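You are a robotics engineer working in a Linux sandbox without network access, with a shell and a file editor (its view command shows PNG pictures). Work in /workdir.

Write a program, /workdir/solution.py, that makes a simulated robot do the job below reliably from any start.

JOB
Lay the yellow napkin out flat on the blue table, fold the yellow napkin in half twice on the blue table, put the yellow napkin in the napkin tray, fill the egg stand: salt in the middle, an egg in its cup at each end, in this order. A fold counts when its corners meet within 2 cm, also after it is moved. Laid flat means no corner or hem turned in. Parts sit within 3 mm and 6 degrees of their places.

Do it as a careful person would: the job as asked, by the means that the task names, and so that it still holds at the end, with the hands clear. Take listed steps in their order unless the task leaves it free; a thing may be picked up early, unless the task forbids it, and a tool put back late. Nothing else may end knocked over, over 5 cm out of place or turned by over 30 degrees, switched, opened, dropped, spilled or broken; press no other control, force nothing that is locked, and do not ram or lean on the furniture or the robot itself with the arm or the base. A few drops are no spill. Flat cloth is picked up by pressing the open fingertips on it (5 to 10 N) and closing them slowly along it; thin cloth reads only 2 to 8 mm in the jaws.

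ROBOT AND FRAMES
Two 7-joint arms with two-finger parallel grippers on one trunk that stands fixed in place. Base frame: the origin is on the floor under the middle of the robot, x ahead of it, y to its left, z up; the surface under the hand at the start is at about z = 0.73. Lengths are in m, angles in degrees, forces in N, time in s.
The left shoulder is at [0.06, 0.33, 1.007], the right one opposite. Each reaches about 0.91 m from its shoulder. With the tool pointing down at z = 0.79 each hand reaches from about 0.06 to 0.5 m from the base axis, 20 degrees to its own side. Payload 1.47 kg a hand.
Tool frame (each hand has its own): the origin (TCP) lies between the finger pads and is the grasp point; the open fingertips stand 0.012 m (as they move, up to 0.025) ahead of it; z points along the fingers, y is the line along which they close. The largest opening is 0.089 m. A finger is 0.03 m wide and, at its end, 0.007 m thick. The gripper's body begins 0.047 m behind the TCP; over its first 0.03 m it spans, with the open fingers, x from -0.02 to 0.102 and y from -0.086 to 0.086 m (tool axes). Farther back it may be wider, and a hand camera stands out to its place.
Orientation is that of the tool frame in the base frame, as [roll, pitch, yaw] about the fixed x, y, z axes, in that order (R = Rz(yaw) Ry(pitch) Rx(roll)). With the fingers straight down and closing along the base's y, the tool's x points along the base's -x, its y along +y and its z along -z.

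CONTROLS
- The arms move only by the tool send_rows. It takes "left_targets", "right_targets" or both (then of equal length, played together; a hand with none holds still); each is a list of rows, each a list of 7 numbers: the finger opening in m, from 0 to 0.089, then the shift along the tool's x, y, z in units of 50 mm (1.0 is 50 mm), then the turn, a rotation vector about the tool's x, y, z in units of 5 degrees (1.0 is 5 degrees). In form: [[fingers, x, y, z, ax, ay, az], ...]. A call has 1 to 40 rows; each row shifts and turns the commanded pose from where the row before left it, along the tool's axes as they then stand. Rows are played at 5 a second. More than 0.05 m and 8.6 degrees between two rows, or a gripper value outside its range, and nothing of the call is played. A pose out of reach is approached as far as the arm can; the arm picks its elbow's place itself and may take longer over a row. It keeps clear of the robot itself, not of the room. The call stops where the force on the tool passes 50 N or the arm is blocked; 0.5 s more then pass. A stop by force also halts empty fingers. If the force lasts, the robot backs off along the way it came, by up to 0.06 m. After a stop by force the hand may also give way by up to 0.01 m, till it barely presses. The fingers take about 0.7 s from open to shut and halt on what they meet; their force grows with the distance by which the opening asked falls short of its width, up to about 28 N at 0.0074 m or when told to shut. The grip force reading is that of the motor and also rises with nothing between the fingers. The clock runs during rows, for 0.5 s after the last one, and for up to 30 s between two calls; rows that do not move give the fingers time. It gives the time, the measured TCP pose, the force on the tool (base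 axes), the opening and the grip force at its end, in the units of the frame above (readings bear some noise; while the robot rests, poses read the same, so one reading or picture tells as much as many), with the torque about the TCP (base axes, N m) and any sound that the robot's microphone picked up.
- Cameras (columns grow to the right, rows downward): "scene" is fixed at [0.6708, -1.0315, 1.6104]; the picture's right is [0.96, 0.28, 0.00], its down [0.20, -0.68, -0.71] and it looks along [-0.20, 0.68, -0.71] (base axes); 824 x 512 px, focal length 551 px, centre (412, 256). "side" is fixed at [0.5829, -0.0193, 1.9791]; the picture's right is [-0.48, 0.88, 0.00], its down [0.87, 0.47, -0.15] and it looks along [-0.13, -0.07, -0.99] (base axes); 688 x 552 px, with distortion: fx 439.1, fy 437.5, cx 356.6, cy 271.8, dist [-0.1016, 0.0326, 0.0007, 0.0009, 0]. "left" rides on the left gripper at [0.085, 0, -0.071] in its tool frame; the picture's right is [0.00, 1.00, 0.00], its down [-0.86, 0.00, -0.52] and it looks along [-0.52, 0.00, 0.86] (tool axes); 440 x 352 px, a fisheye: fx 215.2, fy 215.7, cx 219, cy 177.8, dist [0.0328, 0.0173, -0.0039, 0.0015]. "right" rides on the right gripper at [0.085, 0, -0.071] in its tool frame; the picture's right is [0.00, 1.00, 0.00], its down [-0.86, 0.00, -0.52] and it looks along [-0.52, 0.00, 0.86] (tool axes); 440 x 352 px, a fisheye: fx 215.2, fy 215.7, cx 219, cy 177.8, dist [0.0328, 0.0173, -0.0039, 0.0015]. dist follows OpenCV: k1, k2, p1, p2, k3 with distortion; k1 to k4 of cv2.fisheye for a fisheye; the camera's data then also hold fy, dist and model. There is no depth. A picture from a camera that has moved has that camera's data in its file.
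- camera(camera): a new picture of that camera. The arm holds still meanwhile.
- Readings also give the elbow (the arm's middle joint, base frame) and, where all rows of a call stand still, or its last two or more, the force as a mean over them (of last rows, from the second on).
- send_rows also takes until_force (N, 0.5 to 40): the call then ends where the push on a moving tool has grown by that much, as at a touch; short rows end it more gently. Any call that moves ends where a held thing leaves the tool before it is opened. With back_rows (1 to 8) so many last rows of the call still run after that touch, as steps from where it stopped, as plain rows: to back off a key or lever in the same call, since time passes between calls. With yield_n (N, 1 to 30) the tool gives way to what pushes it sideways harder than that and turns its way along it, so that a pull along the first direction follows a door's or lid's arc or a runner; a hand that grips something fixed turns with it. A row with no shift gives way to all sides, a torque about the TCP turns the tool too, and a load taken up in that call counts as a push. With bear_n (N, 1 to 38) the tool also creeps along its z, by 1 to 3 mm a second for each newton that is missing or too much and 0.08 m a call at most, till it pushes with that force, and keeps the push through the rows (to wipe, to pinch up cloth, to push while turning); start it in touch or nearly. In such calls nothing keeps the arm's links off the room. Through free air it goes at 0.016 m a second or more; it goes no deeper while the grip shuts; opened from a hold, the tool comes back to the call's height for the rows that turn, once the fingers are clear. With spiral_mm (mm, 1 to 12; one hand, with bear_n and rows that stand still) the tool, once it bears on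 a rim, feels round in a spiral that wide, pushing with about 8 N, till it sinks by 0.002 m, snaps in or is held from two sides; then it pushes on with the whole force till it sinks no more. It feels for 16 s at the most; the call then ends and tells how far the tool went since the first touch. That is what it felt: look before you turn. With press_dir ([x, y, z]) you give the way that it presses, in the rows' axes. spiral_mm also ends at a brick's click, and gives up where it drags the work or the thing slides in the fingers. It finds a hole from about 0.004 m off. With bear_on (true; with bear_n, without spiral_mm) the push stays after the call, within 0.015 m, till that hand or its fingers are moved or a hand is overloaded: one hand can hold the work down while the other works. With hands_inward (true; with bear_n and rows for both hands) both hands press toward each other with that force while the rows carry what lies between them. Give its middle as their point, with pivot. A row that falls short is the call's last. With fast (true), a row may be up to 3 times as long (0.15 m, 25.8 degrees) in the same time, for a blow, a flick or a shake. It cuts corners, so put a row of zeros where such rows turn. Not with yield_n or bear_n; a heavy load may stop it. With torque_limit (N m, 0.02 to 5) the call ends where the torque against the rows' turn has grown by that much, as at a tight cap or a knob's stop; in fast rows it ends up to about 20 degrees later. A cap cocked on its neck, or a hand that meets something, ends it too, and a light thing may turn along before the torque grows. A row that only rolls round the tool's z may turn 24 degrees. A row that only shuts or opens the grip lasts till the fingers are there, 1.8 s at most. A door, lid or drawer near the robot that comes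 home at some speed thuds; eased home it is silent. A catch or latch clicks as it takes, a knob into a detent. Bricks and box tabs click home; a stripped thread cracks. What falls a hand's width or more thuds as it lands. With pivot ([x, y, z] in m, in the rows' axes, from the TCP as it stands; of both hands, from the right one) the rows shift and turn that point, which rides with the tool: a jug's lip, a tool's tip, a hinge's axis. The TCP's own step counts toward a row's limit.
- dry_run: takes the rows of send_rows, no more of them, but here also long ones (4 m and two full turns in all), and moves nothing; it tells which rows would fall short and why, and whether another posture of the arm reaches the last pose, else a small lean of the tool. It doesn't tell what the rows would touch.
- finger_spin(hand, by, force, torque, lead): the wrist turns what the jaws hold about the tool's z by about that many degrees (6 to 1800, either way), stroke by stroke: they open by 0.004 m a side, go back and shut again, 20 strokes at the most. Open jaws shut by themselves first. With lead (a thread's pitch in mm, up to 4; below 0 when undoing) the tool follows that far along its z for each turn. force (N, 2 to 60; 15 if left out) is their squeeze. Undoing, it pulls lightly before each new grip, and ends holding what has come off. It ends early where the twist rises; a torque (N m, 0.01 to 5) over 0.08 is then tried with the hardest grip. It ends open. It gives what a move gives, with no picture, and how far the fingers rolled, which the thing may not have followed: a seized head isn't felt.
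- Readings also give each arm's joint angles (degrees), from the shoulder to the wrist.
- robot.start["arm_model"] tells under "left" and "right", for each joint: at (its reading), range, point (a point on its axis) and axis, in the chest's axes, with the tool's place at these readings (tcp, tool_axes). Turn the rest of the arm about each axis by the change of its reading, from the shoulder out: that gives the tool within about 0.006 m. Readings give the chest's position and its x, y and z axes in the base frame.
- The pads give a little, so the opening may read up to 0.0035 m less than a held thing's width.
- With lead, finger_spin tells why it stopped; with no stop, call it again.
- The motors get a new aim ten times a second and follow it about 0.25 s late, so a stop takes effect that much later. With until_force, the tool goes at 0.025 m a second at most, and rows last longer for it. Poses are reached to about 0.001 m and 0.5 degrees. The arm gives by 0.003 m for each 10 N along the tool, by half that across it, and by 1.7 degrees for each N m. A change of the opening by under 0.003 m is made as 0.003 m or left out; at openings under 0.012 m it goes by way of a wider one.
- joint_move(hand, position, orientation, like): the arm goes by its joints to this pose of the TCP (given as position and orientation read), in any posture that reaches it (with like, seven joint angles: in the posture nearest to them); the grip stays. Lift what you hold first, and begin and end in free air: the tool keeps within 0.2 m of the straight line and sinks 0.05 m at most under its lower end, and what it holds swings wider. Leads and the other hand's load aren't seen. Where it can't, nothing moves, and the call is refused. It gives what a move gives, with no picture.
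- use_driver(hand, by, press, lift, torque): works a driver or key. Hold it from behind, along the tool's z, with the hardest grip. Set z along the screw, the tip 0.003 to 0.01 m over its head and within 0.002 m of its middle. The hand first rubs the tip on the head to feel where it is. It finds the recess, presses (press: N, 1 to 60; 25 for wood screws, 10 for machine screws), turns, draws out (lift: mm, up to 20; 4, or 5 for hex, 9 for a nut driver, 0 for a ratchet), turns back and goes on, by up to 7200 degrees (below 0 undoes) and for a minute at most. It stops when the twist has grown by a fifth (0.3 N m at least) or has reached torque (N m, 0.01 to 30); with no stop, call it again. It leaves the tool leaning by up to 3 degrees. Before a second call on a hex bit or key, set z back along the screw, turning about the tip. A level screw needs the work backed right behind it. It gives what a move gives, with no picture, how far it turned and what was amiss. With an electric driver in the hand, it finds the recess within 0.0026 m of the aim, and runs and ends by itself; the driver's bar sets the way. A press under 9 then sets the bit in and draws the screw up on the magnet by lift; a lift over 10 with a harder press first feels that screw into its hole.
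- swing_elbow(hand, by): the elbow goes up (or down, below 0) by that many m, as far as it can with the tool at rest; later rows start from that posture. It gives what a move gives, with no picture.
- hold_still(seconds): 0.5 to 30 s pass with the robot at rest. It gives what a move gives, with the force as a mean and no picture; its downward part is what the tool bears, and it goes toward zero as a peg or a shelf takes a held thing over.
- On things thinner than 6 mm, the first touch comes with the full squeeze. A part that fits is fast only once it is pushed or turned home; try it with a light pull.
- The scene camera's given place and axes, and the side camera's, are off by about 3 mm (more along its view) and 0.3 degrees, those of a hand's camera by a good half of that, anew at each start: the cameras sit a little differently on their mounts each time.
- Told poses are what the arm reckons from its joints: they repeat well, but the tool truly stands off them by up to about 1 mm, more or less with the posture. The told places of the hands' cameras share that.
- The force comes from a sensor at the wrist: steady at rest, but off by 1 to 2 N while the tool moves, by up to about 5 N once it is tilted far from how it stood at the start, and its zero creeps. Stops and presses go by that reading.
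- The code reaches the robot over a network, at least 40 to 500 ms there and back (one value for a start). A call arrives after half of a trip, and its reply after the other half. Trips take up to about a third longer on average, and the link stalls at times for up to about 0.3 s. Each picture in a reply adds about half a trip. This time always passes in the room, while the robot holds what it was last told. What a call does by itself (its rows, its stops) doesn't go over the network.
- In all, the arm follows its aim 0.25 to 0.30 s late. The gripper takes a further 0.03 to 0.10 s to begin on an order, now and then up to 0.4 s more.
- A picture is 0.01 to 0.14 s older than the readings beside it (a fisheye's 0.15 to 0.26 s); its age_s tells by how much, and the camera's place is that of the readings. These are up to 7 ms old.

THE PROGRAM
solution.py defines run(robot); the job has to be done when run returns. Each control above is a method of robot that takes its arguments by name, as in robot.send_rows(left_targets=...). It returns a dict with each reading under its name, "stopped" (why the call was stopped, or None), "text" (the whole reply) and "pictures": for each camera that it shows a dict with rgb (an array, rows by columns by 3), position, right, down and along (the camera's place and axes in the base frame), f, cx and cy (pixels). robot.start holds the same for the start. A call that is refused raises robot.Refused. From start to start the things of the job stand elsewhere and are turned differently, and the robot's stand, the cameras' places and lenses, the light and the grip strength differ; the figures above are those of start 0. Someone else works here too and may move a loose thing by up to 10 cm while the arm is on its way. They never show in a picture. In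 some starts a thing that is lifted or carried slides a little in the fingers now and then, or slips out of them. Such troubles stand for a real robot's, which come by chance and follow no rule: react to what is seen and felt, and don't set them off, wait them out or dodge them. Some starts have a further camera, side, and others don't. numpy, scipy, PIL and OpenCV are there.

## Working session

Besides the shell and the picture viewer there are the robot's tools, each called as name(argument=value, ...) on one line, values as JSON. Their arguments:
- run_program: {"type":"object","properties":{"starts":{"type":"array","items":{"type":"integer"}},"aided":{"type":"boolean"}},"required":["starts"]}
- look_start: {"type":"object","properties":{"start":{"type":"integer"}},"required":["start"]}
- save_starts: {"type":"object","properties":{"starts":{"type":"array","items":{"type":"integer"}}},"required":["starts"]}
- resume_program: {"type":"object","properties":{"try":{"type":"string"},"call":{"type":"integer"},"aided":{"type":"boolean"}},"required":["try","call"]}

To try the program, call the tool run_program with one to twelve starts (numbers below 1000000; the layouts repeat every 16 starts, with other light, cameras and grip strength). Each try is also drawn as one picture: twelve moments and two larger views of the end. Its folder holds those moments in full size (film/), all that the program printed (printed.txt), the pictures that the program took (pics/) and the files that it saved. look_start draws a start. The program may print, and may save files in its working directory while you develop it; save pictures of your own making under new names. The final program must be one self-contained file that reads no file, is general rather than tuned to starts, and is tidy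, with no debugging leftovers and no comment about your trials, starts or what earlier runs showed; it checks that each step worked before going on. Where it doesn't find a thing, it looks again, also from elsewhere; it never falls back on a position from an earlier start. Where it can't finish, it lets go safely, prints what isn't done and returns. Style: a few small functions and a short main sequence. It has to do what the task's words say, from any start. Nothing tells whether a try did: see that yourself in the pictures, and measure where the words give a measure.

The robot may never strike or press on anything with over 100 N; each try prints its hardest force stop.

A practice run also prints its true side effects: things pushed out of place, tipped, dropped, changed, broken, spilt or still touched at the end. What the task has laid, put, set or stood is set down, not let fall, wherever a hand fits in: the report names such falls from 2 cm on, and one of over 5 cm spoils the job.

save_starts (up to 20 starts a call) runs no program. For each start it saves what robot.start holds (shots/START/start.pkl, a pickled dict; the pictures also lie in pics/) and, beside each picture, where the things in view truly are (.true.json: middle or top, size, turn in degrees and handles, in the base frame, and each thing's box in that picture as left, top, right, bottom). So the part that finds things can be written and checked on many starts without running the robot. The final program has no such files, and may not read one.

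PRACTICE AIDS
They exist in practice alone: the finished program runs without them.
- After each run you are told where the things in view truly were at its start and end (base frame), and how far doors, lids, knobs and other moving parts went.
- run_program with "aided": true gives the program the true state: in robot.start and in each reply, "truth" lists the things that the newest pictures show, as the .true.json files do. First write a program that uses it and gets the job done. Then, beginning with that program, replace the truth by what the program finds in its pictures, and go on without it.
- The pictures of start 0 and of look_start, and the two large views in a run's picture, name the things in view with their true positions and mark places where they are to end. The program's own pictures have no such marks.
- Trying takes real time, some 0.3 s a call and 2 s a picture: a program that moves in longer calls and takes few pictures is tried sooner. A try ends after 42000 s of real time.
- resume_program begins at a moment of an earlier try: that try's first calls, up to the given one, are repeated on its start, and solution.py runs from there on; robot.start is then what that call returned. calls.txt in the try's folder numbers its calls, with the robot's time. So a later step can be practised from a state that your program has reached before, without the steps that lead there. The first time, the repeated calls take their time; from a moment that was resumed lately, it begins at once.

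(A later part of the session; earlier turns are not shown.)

```bash
cd /workdir && cat src/f_napkin.py src/g_cloth.py
```

```text
# ---------------------------------------------------------------- reading the napkin

STRIPE = 0.025
STRIPE_MARGINS = (0.017, 0.042)         # between the outer stripes and their hems
INSET = 0.015                           # from a corner to the middle of the fingers

# A place to pinch: its index on the rim, how surely it is a corner of the cloth, and how far it stands out.
Site = collections.namedtuple('Site', 'index xy inward corner tip')


def normal(v):
    return np.array([-v[1], v[0]])


def meeting(p, u, q, v):
    """Where the line through p along u meets the line through q along v."""
    return p + u * cross(q - p, v) / cross(u, v)


class Outline:
    """The napkin as seen from above: its rim, counterclockwise, and its white stripes."""

    def __init__(self, view, mask):
        self.view, self.rim = view, trace(view, mask)
        self.middle = view.xy[mask].mean(0)
        self.spread = cv2.contourArea(self.rim.astype(np.float32)) / CLOTH ** 2
        self.white = (view.yellow < 0.66 * np.percentile(view.yellow[mask], 70)).astype(np.float32)
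        back, ahead = self.rim - np.roll(self.rim, 14, 0), np.roll(self.rim, -14, 0) - self.rim
        self.bend = np.degrees(np.arctan2(cross(back, ahead), (back * ahead).sum(1)))
        self.tips = np.flatnonzero((self.bend == ndimage.maximum_filter1d(self.bend, 25, mode='wrap')) & (self.bend > 33))

    def nearest(self, xy):
        return self.rim[np.linalg.norm(self.rim - xy, axis=1).argmin()]

    def walk(self, i, way):
        return self.rim[(i + way * np.arange(400)) % len(self.rim)]

    def stripe_beside(self, points, inward):
        """How well a stripe runs along these points at one of the margins that it keeps from a hem."""
        near = np.linspace(0.002, 0.006, 3)
        margins = np.add.outer(STRIPE_MARGINS, (-0.002, 0, 0.002)).reshape(-1, 1, 1, 1)
        inner, outer = (self.view.sample(self.white, points + (margins + offsets[:, None, None]) * inward).mean((1, 2))
                        for offsets in (np.r_[near, STRIPE - near], np.r_[-near, STRIPE + near]))
        return (inner - outer).max()

    def corner(self, i):
        """How surely a tip is a corner of the cloth: square, with a stripe along one of its hems."""
        ahead, back = self.walk(i, 1), self.walk(i, -1)
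        flanks = unit(ahead[40] - ahead[8]), unit(back[40] - back[8])
        if abs(flanks[0] @ flanks[1]) > 0.32:
            return 0.0
        apex = meeting(ahead[8], flanks[0], back[8], flanks[1])
        match = max(self.stripe_beside(apex + np.outer(np.arange(0.008, 0.06, 0.003), a), b) for a, b in (flanks, flanks[::-1]))
        return ramp(match, 0.45, 0.7) * ramp(np.linalg.norm(apex - self.rim[i]), 0.016, 0.007)

    def hem(self, i, j):
        """How surely the rim from i to j is one hem: straight, with the stripes beside it or square to it."""
        count, chord = (j - i) % len(self.rim), self.rim[j] - self.rim[i]
        straight = ramp(np.linalg.norm(chord) * 1000 / max(count, 1), 0.88, 0.96)
        if not straight or not 80 < count < 370:
            return 0.0
        points, inward = self.walk(i, 1)[6:count - 6:4], normal(unit(chord))
        band = self.view.sample(self.white, points + np.arange(0.005, 0.05, 0.004)[:, None, None] * inward)
        square = band.mean(0).var() / (band.var() + 0.02)
        return straight * max(0.15, ramp(self.stripe_beside(points, inward), 0.25, 0.6), 0.8 * ramp(square, 0.4, 0.7))

    def sites(self):
        sites, step = [], round(INSET * 1000)
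        for i in self.tips:
            ahead, back, corner, tip = self.walk(i, 1), self.walk(i, -1), self.corner(i), ramp(self.bend[i], 30, 100)
            sites += [Site(i, flank[step], way * normal(unit(flank[42] - flank[6])), corner, 0.6 * tip) for way, flank in ((1, ahead), (-1, back))]
            if self.bend[i] > 55:
                sites.append(Site(i, ahead[0], unit(ahead[25] + back[25] - 2 * ahead[0]), corner, tip))
        for i in range(0, len(self.rim), 18):
            if np.abs(np.roll(self.bend, 16 - i)[:33]).max() < 33:
                sites.append(Site(i, self.rim[i], normal(unit(self.walk(i, 1)[14] - self.walk(i, -1)[14])), 0.0, 0.0))
        return sites

    def worth(self, a, b):
        """How much holding these two sites promises to open the napkin, and whether they end one whole hem."""
        a, b = (a, b) if (b.index - a.index) % len(self.rim) < len(self.rim) / 2 else (b, a)
        chord, hem = self.rim[b.index] - self.rim[a.index], self.hem(a.index, b.index)
        length, across = np.linalg.norm(chord), ramp(min(s.inward @ normal(unit(chord)) for s in (a, b)), 0.5, 0.9)
        whole = hem * across * ramp(length, CLOTH - 0.03, CLOTH - 0.012) * (length < CLOTH + 0.015) * ramp(min(a.tip, b.tip), 0.2, 0.4)
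        doubled = hem * min(a.corner, b.corner) * (length < CLOTH - 0.03)
        ends = sum(0.8 * s.corner + 0.3 * s.tip for s in (a, b)) * (1 - 0.7 * doubled)
        return ends + min(length, 0.33) / 0.3 + (1.5 * hem + 2 * whole) * (0.7 + 0.3 * across), whole > 0.3

    def quadrangle(self):
        """The corners of the four lines that fit the rim best, counterclockwise."""
        rough = cv2.boxPoints(cv2.minAreaRect(self.rim.astype(np.float32)))
        rough = rough[::1 if cross(rough[1] - rough[0], rough[2] - rough[1]) > 0 else -1]
        lines = []
        for a, b in zip(rough, np.roll(rough, -1, 0)):
            share = (self.rim - a) @ (b - a) / ((b - a) @ (b - a))
            side = self.rim[(np.abs(share - 0.5) < 0.36) & (cross(unit(b - a), self.rim - self.middle) < 0)]
            lines.append(cv2.fitLine(side.astype(np.float32), cv2.DIST_L1, 0, 1e-4, 1e-3).reshape(2, 2))
        return np.array([meeting(p, u, q, v) for (u, p), (v, q) in zip(np.roll(lines, 1, 0), lines)], float)

    def facing(self, way):
        """The corners, counterclockwise, beginning with the side that faces this way."""
        corners = self.quadrangle()
        sides = np.roll(corners, -1, 0) - corners
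        return np.roll(corners, -np.argmax([cross(way, unit(side)) for side in sides]), 0)

    def sides(self):
        corners = self.quadrangle()
        return np.linalg.norm(np.roll(corners, -1, 0) - corners, axis=1)

    def blunt(self):
        return np.array([np.linalg.norm(self.rim - corner, axis=1).min() for corner in self.quadrangle()])

    def is_flat(self, slack=0.0):
        return self.spread > 0.95 - 3 * slack and self.sides().min() > CLOTH - 0.016 - slack and self.blunt().max() < 0.009 + slack

    def misfit(self, folds):
        """How far the rim is from the rectangle that so many true folds leave."""
        excess = np.sort(self.sides()) - CLOTH / np.repeat([1 + (folds > 0), 1 + (folds > 1)], 2) - 0.003
        return max(excess.max(), -0.6 * excess.min(), self.blunt().max(), 0.1 * (0.97 - self.spread * 2 ** folds))


def aside(hand, xy):
    return at((0.38, xy[1] + SIDE[hand] * 0.3), 1.06), down(270 * SIDE[hand]), OPEN


def view_napkin(arms, table, xy):
    """Looks from above, and again from elsewhere while the napkin is not wholly in view."""
    others = [table.spot(0.2, 0.5), table.spot(0.2, 0.25), table.spot(0.2, 0.75)]
    for attempt in range(5):
        xy = np.clip(xy, table.spot(0.1, 0.8), table.spot(0.26, 0.25))
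        arms.settle({'right': eye(xy, 0.42, -270), 'left': aside('left', (0, min(xy[1], table.left - 0.4)))})
        view = Overhead(arms.picture('right'), xy, 0.32)
        mask = napkin_mask(view) & (view.xy[..., 0] > table.front - 0.03)
        if mask.sum() < 3000:
            xy = others[attempt % 3]
            continue
        outline = Outline(view, mask)
        note(arms, outline)
        if np.abs(outline.rim[:, 1] - xy[1]).max() < 0.22 or np.abs(outline.middle[1] - xy[1]) < 0.03:
            return outline
        xy = outline.middle
    raise Failed('the napkin is not in view')


def calibrate_right(arms, xy):
    """Finds how the right camera sits on its mount: its error turns with the hand, the napkin does not."""
    views = []
    for yaw, half in ((-90, 0.1), (-270, 0.085)):
        p = at(np.clip(xy, (0.4, -0.4), (0.52, -0.1)) + 0.085 * heading(yaw), 1.06)
        arms.travel({'right': (p, down(yaw), OPEN)})
        views.append(Overhead(arms.picture('right'), xy, half).yellow)
    match = ndimage.zoom(cv2.matchTemplate(*views, cv2.TM_CCOEFF_NORMED), 121 / 31, order=3)
    shift = (np.array(np.unravel_index(match.argmax(), match.shape)) - 60) / 4000
    if match.max() > 0.8:
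        arms.lens_offset['right'] += down(-270).T @ at(shift, 0) / 2
    log('lens right', arms.lens_offset['right'] * 1000, match.max())


def near_corner(arms, hand, expected, way):
    """The napkin's corner beside this hand, at the end from which this way leads; None if it is not near the place."""
    view = Overhead(arms.picture(hand), expected, 0.11)
    inward, steps = -SIDE[hand] * normal(way), np.arange(-0.05, 0.08, 0.001)
    cloth = view.sample(napkin_mask(view).astype(np.float32), expected + steps[:, None, None] * way + steps[:, None] * inward) > 0.5
    i, j = np.unravel_index(np.where(cloth, np.add.outer(steps, steps), 1).argmin(), cloth.shape)
    if min(i, j) < 10 or max(i, j) > 90:
        return None
    return expected + np.median(steps[cloth[:, j + 8:j + 36].argmax(0)]) * way + np.median(steps[cloth[i + 8:i + 32].argmax(1)]) * inward


def is_unmoved(arms, hand, outline, xy):
    """Whether this hand's camera shows the napkin's rim near this place where the outline has it."""
    view = Overhead(arms.picture(hand), xy, 0.09)
    drawn, near = view.covered(outline.rim), np.linalg.norm(view.xy - xy, axis=-1) < 0.045
    seen = napkin_mask(view) & near
    overlap = (drawn & seen).sum() / (drawn & near | seen).sum()
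    log('unmoved', overlap)
    return overlap > 0.6


# ---------------------------------------------------------------- handling cloth

HELD = 0.0011           # the jaws read more than this with cloth between them
MARGIN = 0.008          # from the cloth's edge to the finger that starts outside it
HEM_BITE = 0.026
# Ways to let go: the opening, then the hand's distances from the end and its heights as it leaves.
STROKE = 0.03, (-0.013, 0.003), (-0.05, 0.003), (-0.05, 0.04), (-0.05, 0.11)
LOOSEN = 0.045, (-0.019, 0.004), (-0.019, 0.012), (-0.019, 0.04), (-0.019, 0.11)
LEANS = Rotation.from_euler('YX', sorted(itertools.product(range(-25, 46, 5), (0, -4, 4, -8, 8)),
                                         key=lambda lean: abs(lean[0]) + 4 * abs(lean[1])), degrees=True).as_matrix()


def tips_at(xy, height, axes, opening):
    """The pose that puts the fingertips over this place, with the hand's lowest point so high above the table."""
    p = at(xy, 0) - TIPS * axes[:, 2]
    return p + UP * (TABLE + height - hand_points(p, axes, opening)[:, 2].min()), axes, opening


class Grip:
    """A pinch across the cloth's edge: one finger starts just outside it, the other stands a bite inside."""

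    def __init__(self, hand, site, yaw, bite):
        self.hand, self.site, self.yaw, self.bite = hand, site, yaw, bite
        self.opening, self.start, self.xy = bite + MARGIN, site.xy + site.inward * (bite - MARGIN) / 2, site.xy + site.inward * bite
        self.beyond, choices = self.xy + 0.3 * self.opening * site.inward, down(yaw) @ LEANS
        reached = np.all([in_reach(hand, at(xy, TABLE) - TIPS * choices[..., 2], choices) for xy in (self.start, self.beyond)], 0)
        self.axes, self.reached = choices[reached.argmax()], reached.any()

    def pose(self, xy, height, opening):
        """The hand over this place; of leaning fingers, the low corners count."""
        return tips_at(xy - self.axes[:2, 0] * np.clip(-0.03 * self.axes[2, 0], -0.01, 0.01), height, self.axes, opening)

    def open(self, height):
        return self.pose(self.start, height, self.opening)

    def shut(self, height):
        return self.pose(self.xy, height, 0.0)

    def lifted(self):
        return self.pose(self.beyond, 0.025, 0.0)

    def cost(self, table):
        room, outer = table.leeway(hand_points(*self.open(0))), self.site.xy - MARGIN * self.site.inward
        if not self.reached or room < 0.002 or outer[0] < table.front + 0.006:
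            return np.inf
        return 4 * abs(self.axes[2, 1]) + 0.6 * abs(self.axes[2, 0]) + 60 * max(0, 0.009 - room)


def grips_at(table, hand, site, bite):
    """The ways in which this hand can pinch at a site, each with its cost."""
    yaws = SIDE[hand] * ((SIDE[hand] * (bearing(site.inward) + 90) + 5) % 180 - 5 + np.array([0, 180]))
    grips = [Grip(hand, site, yaw, bite) for yaw in yaws if abs(yaw) < 335 and wrist_allows(hand, site.xy, yaw)]
    return [(cost, grip) for cost, grip in ((grip.cost(table), grip) for grip in grips) if cost < np.inf]


class Bar:
    """One or two grips that move as a whole; facing along its yaw, the left hand is on the left."""

    def __init__(self, grips, yaw=None):
        self.grips, self.hands = grips, [g.hand for g in grips]
        self.middle, self.span = np.mean([g.xy for g in grips], 0), np.linalg.norm(grips[0].xy - grips[-1].xy)
        self.yaw = (bearing(grips[0].xy - grips[1].xy) + 90) % 360 - 180 if yaw is None else yaw

    def each(self, pose):
        return {g.hand: pose(g) for g in self.grips}

    def pose(self, middle, height, yaw, opening=0.0):
        """The hands with the bar's middle over this place."""
        def pose(g):
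            xy = middle + turn(UP, yaw - self.yaw)[:2, :2] @ unit(g.xy - self.middle) * self.span / 2
            return tips_at(xy, height, reaching(g.hand, at(xy, TABLE + TIPS + height), g.yaw + yaw - self.yaw), opening)
        return self.each(pose)

    def can_turn(self, yaw, xy):
        return all(-8 < SIDE[g.hand] * (g.yaw + yaw - self.yaw) < 335 and wrist_allows(g.hand, xy, g.yaw + yaw - self.yaw) for g in self.grips)

    def laying(self, end, yaw, way, path, release, floor=0.0):
        """Poses that lead along this way to the end and let go there."""
        opening, *leaving = release
        return [self.pose(end - back * way, floor + height, yaw, width)
                for steps, width in (((*path, (0, 0.005)), 0.0), (leaving, opening)) for back, height in steps]

    def can(self, arms, table, legs):
        """Whether the hands reach the cloth and then these poses, clear of each other and of the things."""
        above, on = (self.each(lambda g: g.open(height)) for height in (0.12, 0))
        return all(is_clear(table, leg) for leg in (on, *legs)) and arms.can(above, on, self.each(Grip.lifted), *legs[:-3])


def is_clear(table, poses):
    """Whether hands in these poses are clear of the things and of each other."""
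    bodies = [hand_points(*pose) for pose in poses.values()]
    return table.leeway(np.concatenate(bodies)) > 0.002 and (len(bodies) == 1 or spatial.distance.cdist(*bodies).min() > 0.012)


def holding(arms, hands):
    return [h for h in hands if arms.width(h) > HELD]


def let_go(arms, hands):
    arms.move({'rows': 2, **{h: (None, None, 0.035) for h in hands}}, {'step': 0.02, **{h: (arms.position(h) + UP * 0.04,) for h in hands}},
              {h: (at(arms.position(h), max(CLEAR, arms.position(h)[2] + 0.04)),) for h in hands})


def approach(arms, patch, bar):
    """Brings the bar's hands over their sites, and the other hand out of the way. Gives whether they got there."""
    make_room(arms, patch, bar)
    return not arms.travel(bar.each(lambda g: g.open(0.12)))


def make_room(arms, patch, bar):
    for hand in set(HANDS) - set(bar.hands):
        arms.travel({hand: (at(arms.position(hand), max(arms.position(hand)[2] + 0.03, CLEAR)), None, OPEN)}, {hand: aside(hand, patch.centre)})


def bear_down(arms, poses, force):
    """Lowers the hands to poses on the table and presses; False, with the hands raised, if they meet something on the way."""
    def lifted(height):
        return {h: (p + UP * height, *rest) for h, (p, *rest) in poses.items()}
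    if not arms.move(lifted(0.03)):
        arms.move(lifted(0.004), step=0.005, until_force=8)
    if max(np.linalg.norm(arms.position(h) - pose[0]) for h, pose in poses.items()) > 0.013:
        log('BLOCKED', [arms.position(h) - pose[0] for h, pose in poses.items()])
        arms.move(lifted(0.12))
        return False
    arms.move({'rows': 5, **{h: () for h in poses}}, bear_n=force)
    return True


def pinch(arms, bar, force=10, widest=None):
    """Presses on the cloth, gathers it between the fingers and lifts it a little. Gives the grips that failed, and then lets go."""
    if not bear_down(arms, bar.each(lambda g: g.open(0)), force):
        return bar.grips
    closing = bar.each(lambda g: (arms.position(g.hand) + at(g.xy - g.start, 0), None, 0.0))
    arms.move({'rows': round(bar.grips[0].opening / 0.005), **closing}, bear_n=force)
    widths = np.array([arms.width(h) for h in bar.hands])
    arms.move(bar.each(lambda g: g.lifted()[:1]), step=0.012)
    log('pinch', [(g.hand[0], np.round(g.xy, 3).tolist(), round(g.yaw), np.round(g.axes[2, :2], 2).tolist()) for g in bar.grips], widths, np.array([arms.width(h) for h in bar.hands]))
    failed = [g for g in bar.grips if not HELD < arms.width(g.hand) < (widest or {}).get(g.hand, 0.02)]
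    if failed:
        arms.move(bar.each(lambda g: g.shut(0.012)[:2]), step=0.015)
        arms.move({**bar.each(lambda g: g.open(0.012)), 'rows': 4}, {**bar.each(lambda g: g.open(0.04)), 'step': 0.02}, bar.each(lambda g: g.open(0.12)))
    return failed


def lifting(bar, over, goal, yaw, hang):
    """Poses that raise the napkin over this place and take it, turning, to the goal."""
    stages = (0.7 * bar.middle + 0.3 * over, 0.4, 0), (0.3 * bar.middle + 0.4 * over + 0.3 * goal, 0.8, 0.25), ((over + goal) / 2, 1, 0.6), (goal, 1, 1)
    return [bar.pose(xy, share * (hang + 0.01), bar.yaw + part * (yaw - bar.yaw)) for xy, share, part in stages]


def stretch(arms, bar, middle, height, yaw, span):
    """Draws the hands apart to this span, or till the cloth between them is taut."""
    if span > bar.span + 0.006:
        bar.span = span
        arms.move(bar.pose(middle, height, yaw), step=0.005, until_force=2)
        tips = [arms.position(h) + TIPS * arms.axes(h)[:, 2] for h in HANDS]
        bar.span = min(span, np.linalg.norm(tips[0] - tips[1]) - 0.005 * bool(arms.state['stopped']))
    log('stretched', bar.span, [arms.width(h) for h in HANDS])


def lay(arms, legs):
    *path, end, opened, stroked, raised, clear = legs
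    arms.move(*path, {**end, 'step': 0.015}, {'rows': 1}, step=0.035)
    log('tips', np.array([arms.position(h) + TIPS * arms.axes(h)[:, 2] for h in end]), [arms.width(h) for h in end])
    arms.move({**opened, 'rows': 2}, {'rows': 1})
    arms.move({**stroked, 'step': 0.01}, {**raised, 'step': 0.02}, clear)


# ---------------------------------------------------------------- laying the napkin out

def spreading(table, patch, bar, whole, toward):
    """How far the napkin hangs from this bar, where the bar starts to lay it in the patch, and its poses from there.

    It is laid toward the robot, or else away from it, so that its free end is drawn over the table's front edge.
    """
    hang = np.hypot(CLOTH, 0 if whole else CLOTH - 2 * INSET - bar.span) - bar.grips[0].bite
    side = sum(SIDE[g.hand] * g.site.corner for g in bar.grips) * max(0, 0.12 - bar.span / 2) * (bar.span > 0)
    if toward:
        way, end = -patch.away, patch.point(0.025 - CLOTH / 2, 0)
        path = (hang + 0.04, hang + 0.01), (hang - 0.04, hang - 0.04), (0.04, 0.03)
    else:
        way, end = patch.away, patch.point(min(hang + 0.01 - CLOTH / 2, 0.76 - patch.centre[0]), side)
        back = min(hang + 0.08, end[0] - table.front + 0.04)
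        path = (back, hang + 0.01), (back - 0.02, hang - 0.08), (0.04, 0.03)
    trails_inward = cloth_ahead(bar) * (way @ patch.away) < 0
    return hang, end - path[0][0] * way, bar.laying(end, patch.yaw, way, path, LOOSEN if trails_inward else STROKE)


def cloth_ahead(bar):
    """1 if the cloth lies ahead of the bar's grips, -1 if it lies behind them."""
    return np.mean([g.site.inward for g in bar.grips], 0) @ heading(bar.yaw)


def bars(table, patch, outline, avoid, chance):
    """Ways to take hold of the napkin: (how much it promises to open it, the bar, whether that holds a whole hem)."""
    sites, bite = outline.sites(), 0.04 if outline.spread < 0.35 else 0.032 if outline.spread < 0.75 else HEM_BITE
    luck = [chance() - 1.5 * sum(np.linalg.norm(s.xy - xy) < 0.02 for xy in avoid)
            - 0.4 * ramp((s.xy - patch.centre) @ patch.away, 0.06, 0.14) * (1 - s.corner) for s in sites]
    options = {h: [grips_at(table, h, site, bite) for site in sites] for h in HANDS}
    for i, j in itertools.combinations(range(len(sites)), 2):
        if 0.12 < np.linalg.norm(sites[i].xy - sites[j].xy) < 0.35:
            worth, whole = outline.worth(sites[i], sites[j])
            for left, right in ((i, j), (j, i)):
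                for (cost, a), (more, b) in itertools.product(options['left'][left], options['right'][right]):
                    bar = Bar([a, b])
                    roomy = bar.span > 0.115 + 0.09 * ramp(abs(bar.yaw), 40, 80) and abs(bar.yaw) < 115
                    if roomy and bar.can_turn(patch.yaw, patch.centre):
                        yield worth + luck[i] + luck[j] - cost - more - abs(bar.yaw) / 200 - 0.2 * whole * cloth_ahead(bar), bar, whole
    for hand, (i, site) in itertools.product(HANDS, enumerate(sites)):
        for cost, grip in options[hand][i]:
            yield 0.8 * site.corner + 0.3 * site.tip + luck[i] - cost - 0.5, Bar([grip], patch.yaw), False


def choose_bar(arms, table, patch, outline, choices, may_come_back):
    """The best of these bars that the arms can work, whether it holds a whole hem, and whether to lay toward the robot."""
    budget = {1: 8, 2: 24}
    for merit, bar, whole in sorted(choices, key=lambda choice: -choice[0]):
        toward = may_come_back and whole and cloth_ahead(bar) > 0.5
        if budget[len(bar.grips)] and is_clear(table, bar.each(lambda g: g.open(0))):
            budget[len(bar.grips)] -= 1
            hang, start, legs = spreading(table, patch, bar, whole, toward)
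            if bar.can(arms, table, lifting(bar, outline.middle, start, patch.yaw, hang) + legs):
                log('BAR', merit, 'whole' if whole else '', 'toward' if toward else '', round(bar.yaw), bar.span, [round(float(g.site.corner), 2) for g in bar.grips], 'facing', cloth_ahead(bar), budget)
                mark(outline, bar)
                return bar, whole, toward
    raise Failed('there is no room to take hold of the napkin')


def spread(arms, table, patch, outline, bar, whole=False, toward=False, force=10):
    """Lifts the napkin, draws it taut and lays it down. Gives the grips that failed to take hold."""
    failed = pinch(arms, bar, force) if approach(arms, patch, bar) else bar.grips
    if failed:
        return failed
    hang, start, _ = spreading(table, patch, bar, whole, toward)
    arms.move(*lifting(bar, outline.middle, start, patch.yaw, hang), step=0.04)
    if len(holding(arms, bar.hands)) == 2:
        stretch(arms, bar, start, hang + 0.01, patch.yaw, CLOTH - 2 * INSET if whole else min(bar.span + 0.2, CLOTH - 0.012))
    lay_down(arms, table, patch, bar, whole, toward)
    return []


def lay_down(arms, table, patch, bar, whole, toward):
    """Lays the napkin in the patch with those of the bar's hands that still hold it."""
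    held = [g for g in bar.grips if g.hand in holding(arms, bar.hands)]
    if not held:
        return let_go(arms, bar.hands)
    if len(held) < len(bar.grips):
        log('LOST ONE')
        bar, whole, toward = Bar(held, bar.yaw), False, False
        make_room(arms, patch, bar)
    lay(arms, spreading(table, patch, bar, whole, toward)[2])


def lay_flat(arms, table, patch, outline):
    """Spreads the napkin again and again till it lies flat; gives its outline."""
    avoid, toward, rng = [], False, np.random.default_rng(0)
    for attempt in range(9):
        if outline.is_flat(0.002 * max(0, attempt - 3)):
            return outline
        choices = bars(table, patch, outline, avoid, lambda: rng.uniform(0, 0.2))
        bar, whole, toward = choose_bar(arms, table, patch, outline, choices, not toward)
        failed = spread(arms, table, patch, outline, bar, whole, toward)
        avoid, toward = (avoid + [g.site.xy for g in failed], False) if failed else ([], toward)
        outline = view_napkin(arms, table, patch.centre)
    if not outline.is_flat(0.012):
        raise Failed('the napkin does not lie flat')
    return outline
```

```bash
cd /workdir && cat src/h_fold.py src/z_main.py exp/lib5.py exp/lib6.py exp/e44.py
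```

```text
# ---------------------------------------------------------------- sliding, folding and stowing

# How a fold is held: from the left and right corners to the fingers, the bite, and how far the held end then reaches.
Hem = collections.namedtuple('Hem', 'insets bite reach')
HEMS = [Hem((0.018, 0.018), HEM_BITE, 0.019), Hem((0.022, 0.016), 0.05, 0.032)]
QUARTER = (CLOTH / 2 + 0.005,) * 2
TOW_BITE = 0.04
TRAIL = 0.135           # from the towing fingers to the part of the napkin that drags


def swept(corners, goal, spin, bow=np.zeros(2)):
    """The places that these points pass as their middle goes to the goal, bowing aside, and they turn about it."""
    middle = corners.mean(0)
    return np.array([middle + share * (goal - middle) + np.sin(np.pi * share) * bow + (corners - middle) @ turn(UP, share * spin)[:2, :2].T
                     for share in np.linspace(0, 1, 7)])


def room_along(table, stages):
    return table.room(np.concatenate([resample(stage, 60) for stage in stages])).min()


def push(arms, table, spots, yaws, opening, floor=0.0):
    """Presses on the napkin and takes it along, each hand through its spots and yaws; False if the arms cannot."""
    def pose(stage, height):
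        return {h: tips_at(xy[stage], height, reaching(h, at(xy[stage], TABLE + TIPS + height), yaws[h][stage]), opening) for h, xy in spots.items()}
    path = [pose(stage, floor) for stage in range(7)]
    if not all(is_clear(table, leg) for leg in path) or not arms.can(pose(0, 0.12), *path[::2]):
        return False
    if arms.travel(pose(0, 0.12)) or not bear_down(arms, path[0], 4):
        return False
    sunk = {h: UP * (arms.position(h)[2] - path[0][h][0][2]) for h in spots}
    arms.move(*({h: (p + sunk[h], axes) for h, (p, axes, _) in leg.items()} for leg in path[1:]), step=0.015, bear_n=4)
    arms.move({'step': 0.015, **{h: (arms.position(h) + UP * 0.03,) for h in spots}}, {h: (arms.position(h) + UP * 0.11,) for h in spots})
    truth(arms, 'slid')
    return True


def slide(arms, table, outline, way, centre, spins):
    """Brings the napkin to this centre with both hands and turns it by one of the spins; gives that spin."""
    corners = outline.facing(-way)
    shift = (centre - corners.mean(0)) @ way
    for spin in spins:
        goal = centre + (max(0, table.front + 0.02 - swept(corners, centre, spin)[-1, :, 0].min()), 0)
        routes = [swept(corners, goal, spin, bow) for bow in sorted(np.mgrid[-0.09:0.04:0.03, -0.04:0.05:0.02].reshape(2, -1).T, key=np.linalg.norm)]
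        stages = max(routes, key=lambda route: min(0.012, room_along(table, route), route[..., 0].min() - table.front))
        depths = (0.6, 0.4) if spin < -30 else (0.7 if shift > 0 else 0.2,) * 2
        spots = {h: np.array([(1 - depth) * side, (1 - depth) * (1 - side), depth * (1 - side), depth * side]) @ stages
                 for h, depth, side in zip(HANDS, depths, (0.88, 0.12))}
        log('SLIDE', spin, goal - corners.mean(0))
        if push(arms, table, spots, {h: 180 * SIDE[h] + spin * np.linspace(-0.5, 0.5, 7) for h in HANDS}, 0.012):
            return spin
    raise Failed('there is no room to slide the napkin')


def choose_lane(table, patch, width):
    """The point on the table's front edge and the yaw from which a strip of this width has the most room."""
    def merit(lane):
        y, yaw = lane
        strip = box((table.front, y) + 0.12 * heading(yaw), (0.24, width), yaw)
        return min(0.025, table.room(resample(strip, 80)).min()) - 0.05 * abs(y - patch.centre[1]) - 0.0003 * abs(yaw)
    y, yaw = max(itertools.product(patch.centre[1] + np.linspace(-0.05, 0.05, 21), range(-12, 13, 4)), key=merit)
    return np.array([table.front, y]), yaw


def end_bar(table, corners, hem):
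    """The bar, with the cameras outward, that holds the side between these two corners, the left one first."""
    along = unit(corners[1] - corners[0])
    sites = [Site(0, xy + SIDE[h] * inset * along, normal(along), 1.0, 1.0) for h, xy, inset in zip(HANDS, corners, hem.insets)]
    grips = [grip for h, site in zip(HANDS, sites) for _, grip in grips_at(table, h, site, hem.bite) if abs(grip.yaw) > 200]
    return Bar(grips) if len(grips) == 2 else None


def doubling(bar, edge, yaw, out):
    """Where the free end comes to lie, and the poses that hang it over the table's edge, drag it there and turn back."""
    hang, way, skew = CLOTH - bar.grips[0].bite, heading(yaw), bar.span / 2 * abs(np.sin(np.radians(yaw)))
    end, start = edge + (0.035 + skew) * way, edge - (out + skew) * way
    forth = [bar.pose(start, hang + 0.01, yaw), bar.pose(start, 0.18 if out > 0 else hang, yaw), bar.pose(end + 0.02 * way, 0.15 if out > 0 else hang - 0.04, yaw)]
    return end, forth + [bar.pose(end + ahead * way, height, yaw) for ahead, height in ((hang - 0.07, 0.13), (0.165, 0.125), (0.12, 0.1), (0.08, 0.065))]


def plan_fold(arms, table, outline, corners, lane, hem):
    """The bar, its hold and the distance in front of the table with which the arms can make a fold; None if they cannot."""
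    edge, way = lane[0], heading(lane[1])
    for more, out in itertools.product((0, 0.007), (0.04, 0.02, -0.02)):
        hold = hem._replace(insets=np.add(hem.insets, more))
        bar = end_bar(table, corners, hold)
        if bar:
            end, legs = doubling(bar, *lane, out)
            if bar.can(arms, table, lifting(bar, outline.middle, *lane, CLOTH - hem.bite) + legs + bar.laying(end + 0.015 * way, lane[1], -way, (), LOOSEN)):
                return bar, hold, out


def near_corners(arms, expected, way):
    """Both near corners, each seen by the hand beside it; one that is not seen is placed by the other."""
    seen = [near_corner(arms, h, xy, way) for h, xy in zip(HANDS, expected)]
    log('corners', *seen, 'expected', np.array(expected))
    shifts = [xy - place for xy, place in zip(seen, expected) if xy is not None]
    return expected + np.array(shifts) if shifts else None


def fold(arms, table, patch, outline, way, folds):
    """Hangs the napkin from the side that this way leads from, lays its lower half down and the upper half back on it.

    A second fold is aimed at the left corners, where the layers are open. Gives False if the hands cannot get at that side.
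    """
    corners = outline.facing(-way)[:2]
    edge, yaw = lane = choose_lane(table, patch, np.linalg.norm(corners[1] - corners[0]))
    plan = plan_fold(arms, table, outline, corners, lane, HEMS[folds])
    if not plan or not approach(arms, patch, plan[0]):
        return False
    bar, hem, out = plan
    seen = near_corners(arms, corners, heading(bar.yaw))
    if seen is None or np.abs(seen - corners).max() > 0.03:
        return True
    bar = end_bar(table, seen, hem) or bar
    mark(outline, bar)
    log('FOLD', hem, 'out', out, 'lane', edge, yaw, 'span', bar.span)
    truth(arms, 'before')
    if pinch(arms, bar, widest={'left': 0.007} if folds else None):
        return True
    peek(arms, bar.hands, 'lift')
    end, legs = doubling(bar, edge, yaw, out)
    arms.move(*lifting(bar, outline.middle, edge, yaw, CLOTH - hem.bite)[:-1], legs[0], step=0.04)
    truth(arms, 'hung')
    if len(holding(arms, HANDS)) == 2:
        arms.move(*legs, {'rows': 2}, step=0.035)
    if len(holding(arms, HANDS)) == 2:
        lay_back(arms, bar, hem, end, yaw, (1, 0) if folds else (0.5, 0.5))
    else:
        lay_down(arms, table, patch, bar, False, False)
    return True


def lay_back(arms, bar, hem, end, yaw, weights):
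    """Looks for the corners of the lower half and lets the held ones down on them, the left and right by these weights."""
    offsets = (bar.span / 2 + hem.insets) * (1, -1)
    expected = end + np.outer(offsets, heading(yaw + 90))
    lower = near_corners(arms, expected, heading(yaw))
    for h in HANDS:
        shot(arms, h, 'look' + h)
    truth(arms, 'look')
    lower = expected if lower is None else lower
    yaw = bearing(lower[0] - lower[1]) - 90
    middle = weights @ (lower - np.outer(offsets, heading(yaw + 90))) + hem.reach * heading(yaw)
    log('aim', middle, yaw)
    lay(arms, bar.laying(middle, yaw, -heading(yaw), ((0.02, 0.017),), LOOSEN, 0.013))
    truth(arms, 'released')


def fold_in_half(arms, table, patch, outline, way, folds):
    """Adds a fold to so many, sliding the napkin within reach if need be; gives its outline then."""
    for attempt in range(4):
        if not fold(arms, table, patch, outline, way, folds):
            a, b, c, d = outline.facing(-way)
            skew = wrapped(bearing(a + d - b - c) - 90 - patch.yaw)
            way = heading(bearing(way) + slide(arms, table, outline, way, patch.point(0.01, 0), [-skew, 0]))
        outline = view_napkin(arms, table, patch.centre)
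        if outline.misfit(folds) > 0.03:
            break
    return outline


def fold_twice(arms, table, patch, outline):
    """Folds the flat napkin toward the robot, turns its crease to the right and folds it again; gives its outline then."""
    outline = fold_in_half(arms, table, patch, outline, patch.away, 0)
    log('HALF', outline.misfit(1), outline.sides(), outline.blunt())
    if outline.misfit(1) > 0.015:
        return outline
    way = heading(90 + slide(arms, table, outline, patch.away, patch.centre, (-85, -75, -60)))
    return fold_in_half(arms, table, patch, view_napkin(arms, table, patch.centre), way, 1)


def shake_out(arms, table, patch, outline):
    """Opens a badly folded napkin by lifting its top layer alone, which a light pinch inside the near left corner takes."""
    for attempt in range(3):
        corner = outline.nearest(outline.middle + (-0.3, 0.3))
        inside = corner + 0.04 * unit(outline.middle - corner)
        sites = [Site(0, inside - 0.015 * way, way, 0.0, 0.0) for way in CIRCLE[::15]]
        choices = [(-cost, Bar([grip], patch.yaw), False) for site in sites for cost, grip in grips_at(table, 'left', site, 0.026)]
        spread(arms, table, patch, outline, *choose_bar(arms, table, patch, outline, choices, False), force=4)
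        outline = view_napkin(arms, table, patch.centre)
        log('UNFOLD', outline.misfit(1), outline.misfit(2))
        if min(outline.misfit(1), outline.misfit(2)) > 0.035:
            break
    return outline


def fold_napkin(arms, table, patch):
    """Lays the napkin flat and folds it twice, anew if the folds are not true; gives its outline."""
    outline = view_napkin(arms, table, patch.centre)
    for slack in SLACKS:
        outline = lay_flat(arms, table, patch, outline)
        log('FLAT')
        outline = fold_twice(arms, table, patch, outline)
        log('QUARTER', outline.misfit(2), outline.sides(), outline.blunt())
        inspect(arms, outline)
        slack = SLACKS[-1] if arms.state['time'] > 400 else slack  # debug
        if outline.misfit(2) < slack:
            return outline
        if min(outline.misfit(1), outline.misfit(2)) < 0.035 and slack < SLACKS[-1]:
            outline = shake_out(arms, table, patch, outline)
        if slack == SLACKS[-1]: break  # debug
    raise Failed('the napkin is not folded neatly')


SLACKS = (0.0115, 0.03)


def nudge(arms, table, outline, yaw, goal, spin, floor=0.0):
    """Slides and turns the folded napkin, whose closed corner points along this yaw, with the right hand alone."""
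    middle = outline.quadrangle().mean(0)
    spots = swept(middle + np.outer((-0.015, 0.015), heading(yaw)), goal, spin)[:, 0]
    yaws = (yaw + spin / 2 + 90) % 180 - 270 + spin * np.linspace(-0.5, 0.5, 7)
    log('NUDGE', goal - middle, spin)
    return push(arms, table, {'right': spots}, {'right': yaws}, 0.055, floor)


def closed_corner(outline, yaw):
    """The folded napkin's corner that points about along this yaw, and the yaw of its diagonal."""
    corners = outline.quadrangle()
    corner = corners[np.argmax(corners @ heading(yaw))]
    return corner, yaw + wrapped(bearing(corner - corners.mean(0)) - yaw)


def entries(tray):
    """The yaws at which the napkin may be towed into the tray, each with its cost."""
    return [(wrapped(tray.yaw + 45 + 90 * k) + askew, abs(askew) * 2) for k in range(4) for askew in (0, -6, 6, -12, 12)]


def line_up(arms, table, outline, yaw):
    """Slides the folded napkin to where a nearly straight tow leads into the tray; gives its yaw there."""
    tray, middle, choices = table.one('tray'), outline.quadrangle().mean(0), []
    for (entry, cost), bend, distance in itertools.product(entries(tray), range(-40, 41, 10), (0.3, 0.33, 0.36)):
        goal, spin = tray.xy - distance * heading(entry + bend * 0.6), wrapped(entry + bend - yaw)
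        cost += abs(bend) + 0.1 * abs(spin) + 50 * np.linalg.norm(goal - middle) + 200 * max(0, goal[0] - 0.62)
        choices.append((cost, goal, spin))

    def has_room(choice):
        _, goal, spin = choice
        stages = swept(box(middle, QUARTER, yaw + 45), goal, spin)
        return stages[-1, :, 0].min() > table.front + 0.01 and table.room(goal + 0.12 * heading(yaw + spin)) > 0.025 and room_along(table, stages[1:]) > 0.005
    for cost, goal, spin in itertools.islice(filter(has_room, sorted(choices, key=lambda choice: choice[0])), 8):
        log('LINE', cost, goal)
        if nudge(arms, table, outline, yaw, goal, spin):
            return yaw + spin
    return yaw


def towing(start, yaw, end, entry):
    """The fingers' places and the napkin's yaws as it is towed on a smooth curve from the start to the end."""
    t, a, b = np.linspace(0, 1, 21)[:, None], start - TRAIL * heading(yaw), end - TRAIL * heading(entry)
    third = np.linalg.norm(b - a) / 3
    trail = (1 - t) ** 3 * a + 3 * t * (1 - t) * ((1 - t) * (a + third * heading(yaw)) + t * (b - third * heading(entry))) + t ** 3 * b
    yaws = yaw + wrapped(bearing(np.gradient(trail, axis=0, edge_order=2).T) - yaw)
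    return trail + TRAIL * heading(yaws).T, yaws


def tow(arms, table, patch, outline, yaw):
    """Raises the folded napkin by the corner from which all its layers hang and tows it over the tray's rim; gives its yaw then."""
    (corner, yaw), tray = closed_corner(outline, yaw), table.one('tray')
    site, choices = Site(0, outline.nearest(corner), -heading(yaw), 1.0, 1.0), []
    for entry, cost in entries(tray):
        path, yaws = towing(site.xy + TOW_BITE * site.inward, yaw, tray.xy + (0.126 - TOW_BITE) * heading(entry), entry)
        choices += [(cost + np.abs(np.diff(yaws)).sum(), path, yaws, Bar([grip], yaw)) for _, grip in grips_at(table, 'right', site, TOW_BITE)]
    for cost, path, yaws, bar in sorted(choices, key=lambda choice: choice[0])[:16]:
        gone = np.r_[0, np.cumsum(np.linalg.norm(np.diff(path, axis=0), axis=1))]
        heights = np.minimum(0.09, np.minimum(0.03 + 1.5 * gone, 0.013 + 0.9 * (gone[-1] - gone)))
        legs = [bar.pose(*stage) for stage in zip(path[1:-1], heights[1:], yaws[1:])] + bar.laying(path[-1], yaws[-1], heading(yaws[-1]), (), LOOSEN, 0.008)
        if all(map(bar.can_turn, yaws, path)) and bar.can(arms, table, legs[:-5:2] + legs[-5:]):
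            mark(outline, bar)
            log('STOW', 'tray', tray.xy, tray.yaw, 'cost', cost, 'yaws', yaws[0], yaws[-1], 'final', wrapped(yaws[-1] - tray.yaw) % 90)
            if not (approach(arms, patch, bar) and is_unmoved(arms, 'right', outline, bar.middle)) or pinch(arms, bar):
                return yaw
            truth(arms, 'lifted')
            arms.move(*legs[:-6], step=0.025)
            lay(arms, legs[-6:])
            truth(arms, 'stowed')
            return yaws[-1]
    raise Failed('there is no room to tow the napkin into the tray')


def stow(arms, table, patch, outline):
    """Puts the folded napkin in the tray and sees that it lies within the rim."""
    yaw, lined_up = -45, False
    for attempt in range(7):
        table.survey(arms, {'right': ['tray']})
        tray, yaw = table.one('tray'), closed_corner(outline, yaw)[1]
        out = tray.gap(outline.rim).max()
        log('IN TRAY', out, 'yaw', yaw, (yaw - tray.yaw) % 90, outline.middle - tray.xy)
        if out < (-0.009 if attempt < 4 else 0):
            return
        if out < 0.05:
            nudge(arms, table, outline, yaw, tray.xy, 45 - (yaw - tray.yaw) % 90, 0.006)
        elif lined_up or tray.gap(outline.rim).min() < 0:
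            yaw = tow(arms, table, patch, outline, yaw)
        else:
            yaw, lined_up = line_up(arms, table, outline, yaw), True
        outline = view_napkin(arms, table, arms.position('right')[:2])
    raise Failed('the napkin is not in the tray')


def run(robot):
    arms = Arms(robot)
    ARMS.append(arms)
    try:
        table = Table(arms)
        patch = choose_patch(table)
        retune()
        log('PATCH', patch.centre, patch.yaw, 'front', table.front, 'tray', table.one('tray').xy, table.one('tray').yaw, HEMS[1])
        calibrate(arms, table)
        clear_patch(arms, table, patch)
        calibrate_right(arms, view_napkin(arms, table, patch.centre).middle)
        table.survey(arms, {'right': ['tray']})
        stow(arms, table, patch, fold_napkin(arms, table, patch))
        truth(arms, 'in')
        if arms.state['time'] < 400:
            fill_stand(arms, table)
            truth(arms, 'end')
    except Exception:
        import traceback
        log(*traceback.format_exc().split('\n')[-6:])


class Bare:
    front = 0.27

    def leeway(self, points, skip=()):
        return 1.0


def sideways(hand, pitch, roll=0, swing=0, yaw=0):
    return turn(UP, SIDE[hand] * swing) @ turn((0, 1, 0), -roll) @ turn((1, 0, 0), -SIDE[hand] * (90 - pitch)) @ down(yaw)


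def lower_tip(tip, axes, opening):
    upward = axes[:, 1] * np.sign(axes[2, 1])
    return np.asarray(tip) - (TIPS - 0.014 * (opening / OPEN) ** 3) * axes[:, 2] + upward * opening / 2, axes, opening


def corners_mm(arms, tag):
    n = napkin(arms, True)
    c = np.array(n['own_corners'])
    log(tag, np.round((c - [0, 0, TABLE]) * 1000).astype(int).tolist(), [round(arms.width(h) * 1000, 1) for h in HANDS], *(np.round(arms.state[h + '_force'], 1) for h in HANDS))
    return c


FILM = {h: [] for h in HANDS}


def snap(arms, tag):
    for h in HANDS:
        im = cv2.resize(arms.picture(h)['rgb'][110:290, 120:320, ::-1], None, fx=2, fy=2, interpolation=cv2.INTER_CUBIC)
        cv2.putText(im, f"{tag} w={arms.width(h) * 1000:.1f}", (5, 350), 0, .8, (0, 255, 0), 2)
        FILM[h].append(im)
    cv2.imwrite('stages.png', np.vstack([np.hstack(FILM[h]) for h in HANDS]))
    return corners_mm(arms, tag)


class Stub:
    front, left = 0.27, 0.395
    spot = Table.spot

    def __init__(self, arms):
        self.things = [Thing('tray', (0.452, -0.367), -117), Thing('holder', (0.419, 0.221), -97), Thing('egg', (0.328, 0.242)), Thing('stand', (0.565, 0.22), -90)]

    room, leeway = Table.room, Table.leeway


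OVERHANG, DEPTHS, PITCH, SHOVE = 0.026, np.array([0.033, 0.02]), 43, 0.01


def slanted(hand, xy, height, opening=0.0, pitch=PITCH, roll=0.0, yaw=0.0):
    """The hand pointing down and inward, with the tip of its lower pad at this place."""
    axes = turn(UP, yaw) @ turn((SIDE[hand], 0, 0), pitch - 90) @ down(SIDE[hand] * (180 + roll))
    return at(xy, TABLE + height) - (TIPS - 0.014 * (opening / OPEN) ** 3) * axes[:, 2] + axes[:, 1] * np.sign(axes[2, 1]) * opening / 2, axes, opening


class Clamps:
    hands, yaw = HANDS, 0.0

    def __init__(self, front, ys):
        tips = ys - DEPTHS * (1, -1)
        self.middle, self.span = np.array([front - 0.023, np.mean(tips)]), tips[0] - tips[1]
        self.grips = [Hem(0, 0.02, 0)]

    def pose(self, middle, height, yaw, opening=0.0, out=0.0, pitch=None):
        raised = ramp(height, 0.025, 0.125)
        return {h: slanted(h, middle + SIDE[h] * (self.span / 2 + out) * heading(yaw + 90), height, opening, pitch or PITCH + 5 * raised, 90 * raised, yaw) for h in HANDS}


def overhang(arms, table, outline):
    corners = outline.facing(-heading(0))
    spin = 90 - bearing(corners[0] - corners[1])
    turned = swept(corners, corners.mean(0), spin)[-1]
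    stages = swept(corners, corners.mean(0) + (table.front - OVERHANG - turned[0, 0], 0), spin)
    spots = {h: np.array([0.72 * side, 0.72 * (1 - side), 0.28 * (1 - side), 0.28 * side]) @ stages for h, side in zip(HANDS, (0.88, 0.12))}
    log('OVERHANG', spin, stages[0], stages[-1])
    log(push(arms, table, spots, {h: 270 * SIDE[h] + spin * np.linspace(-0.5, 0.5, 7) for h in HANDS}, 0.012))
    rim = view_napkin(arms, table, outline.middle).rim
    ys = rim[np.abs(rim[:, 0] - table.front - 0.015) < 0.01, 1]
    return np.array([ys.max() - 0.002, ys.min() + 0.002])


def clamp(arms, bar):
    def under(dx, height, out, opening):
        return {h: slanted(h, bar.middle + (dx, SIDE[h] * (bar.span / 2 + out * share)), height * (share if height < 0 else 1), opening * max(share, 0.7)) for h, share in zip(HANDS, (1, 0.55))}
    arms.travel(under(0.02, 0.09, 0.06, 0.05))
    arms.move(under(-0.004, 0.02, 0.055, 0.05), under(-0.004, -0.044, 0.05, 0.07), {**under(0.004, -0.044, 0.007, 0.075), 'step': 0.02}, step=0.03)
    snap(arms, 'under')
    arms.move(under(0.002, -0.02, 0.006, 0.06), step=0.008)
    snap(arms, 'touch')
    arms.move(under(0, 0.008, 0.001, 0.04), step=0.008)
    snap(arms, 'raised')
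    arms.move(under(SHOVE, 0.009, 0, 0.035), step=0.005)
    snap(arms, 'shoved')
    arms.move({**under(SHOVE, 0.009, -0.002, 0.0), 'rows': 5}, {'rows': 1})
    bar.middle, bar.span = bar.middle + (SHOVE, 0), bar.span - 0.003
    snap(arms, 'shut')


def run(robot):
    arms = Arms(robot)
    ARMS.append(arms)
    table = Stub(arms)
    arms.hue['right'] = table_hue(robot.camera(camera='right')['pictures']['right'])
    outline = view_napkin(arms, table, np.array([0.45, -0.04]))
    arms.picture('left')
    slide(arms, table, outline, heading(0), np.array([0.47, -0.04]), (-85, -75))
    outline = view_napkin(arms, table, np.array([0.45, -0.04]))
    bar = Clamps(table.front, overhang(arms, table, outline))
    log('bar', bar.middle, bar.span)
    clamp(arms, bar)
    edge = np.array([table.front, bar.middle[1]])
    end, legs = doubling(bar, edge, 0, 0.03)
    arms.move(bar.pose(bar.middle + (0.005, 0), 0.025, 0), step=0.015)
    arms.move(*lifting(bar, outline.middle - (0.04, 0), edge, 0, CLOTH - 0.02)[:-1], legs[0], step=0.04)
    snap(arms, 'hung')
    arms.move(*legs[:-1], bar.pose(end + (0.07, 0), 0.085, 0, pitch=62), {'rows': 2}, step=0.035)
    c = snap(arms, 'look')
    offsets = (bar.span / 2 + DEPTHS) * np.array([1, -1])
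    lower = near_corners(arms, end + np.outer(offsets, heading(90)), heading(0))
    for h in HANDS:
        shot(arms, h, 'look' + h)
    low = c[np.argsort(c[:, 2])[:2], :2].mean(0)
    yaw = 0 if lower is None else bearing(lower[0] - lower[1]) - 90
    middle = low - offsets[0] * heading(yaw + 90) + 0.01 * heading(yaw)
    log('aim', low, middle, yaw)
    arms.move(bar.pose(middle + 0.02 * heading(yaw), 0.03, yaw), {**bar.pose(middle, 0.016, yaw), 'step': 0.012}, {'rows': 1}, step=0.03)
    snap(arms, 'down')
    arms.move({**bar.pose(middle, 0.016, yaw, 0.02), 'rows': 2}, {'rows': 1}, {**bar.pose(middle, 0.016, yaw, 0.02, 0.05), 'step': 0.01})
    snap(arms, 'released')
    arms.move({h: (arms.position(h) + UP * 0.1,) for h in HANDS})
    view_napkin(arms, table, np.array([0.42, -0.04]))
```

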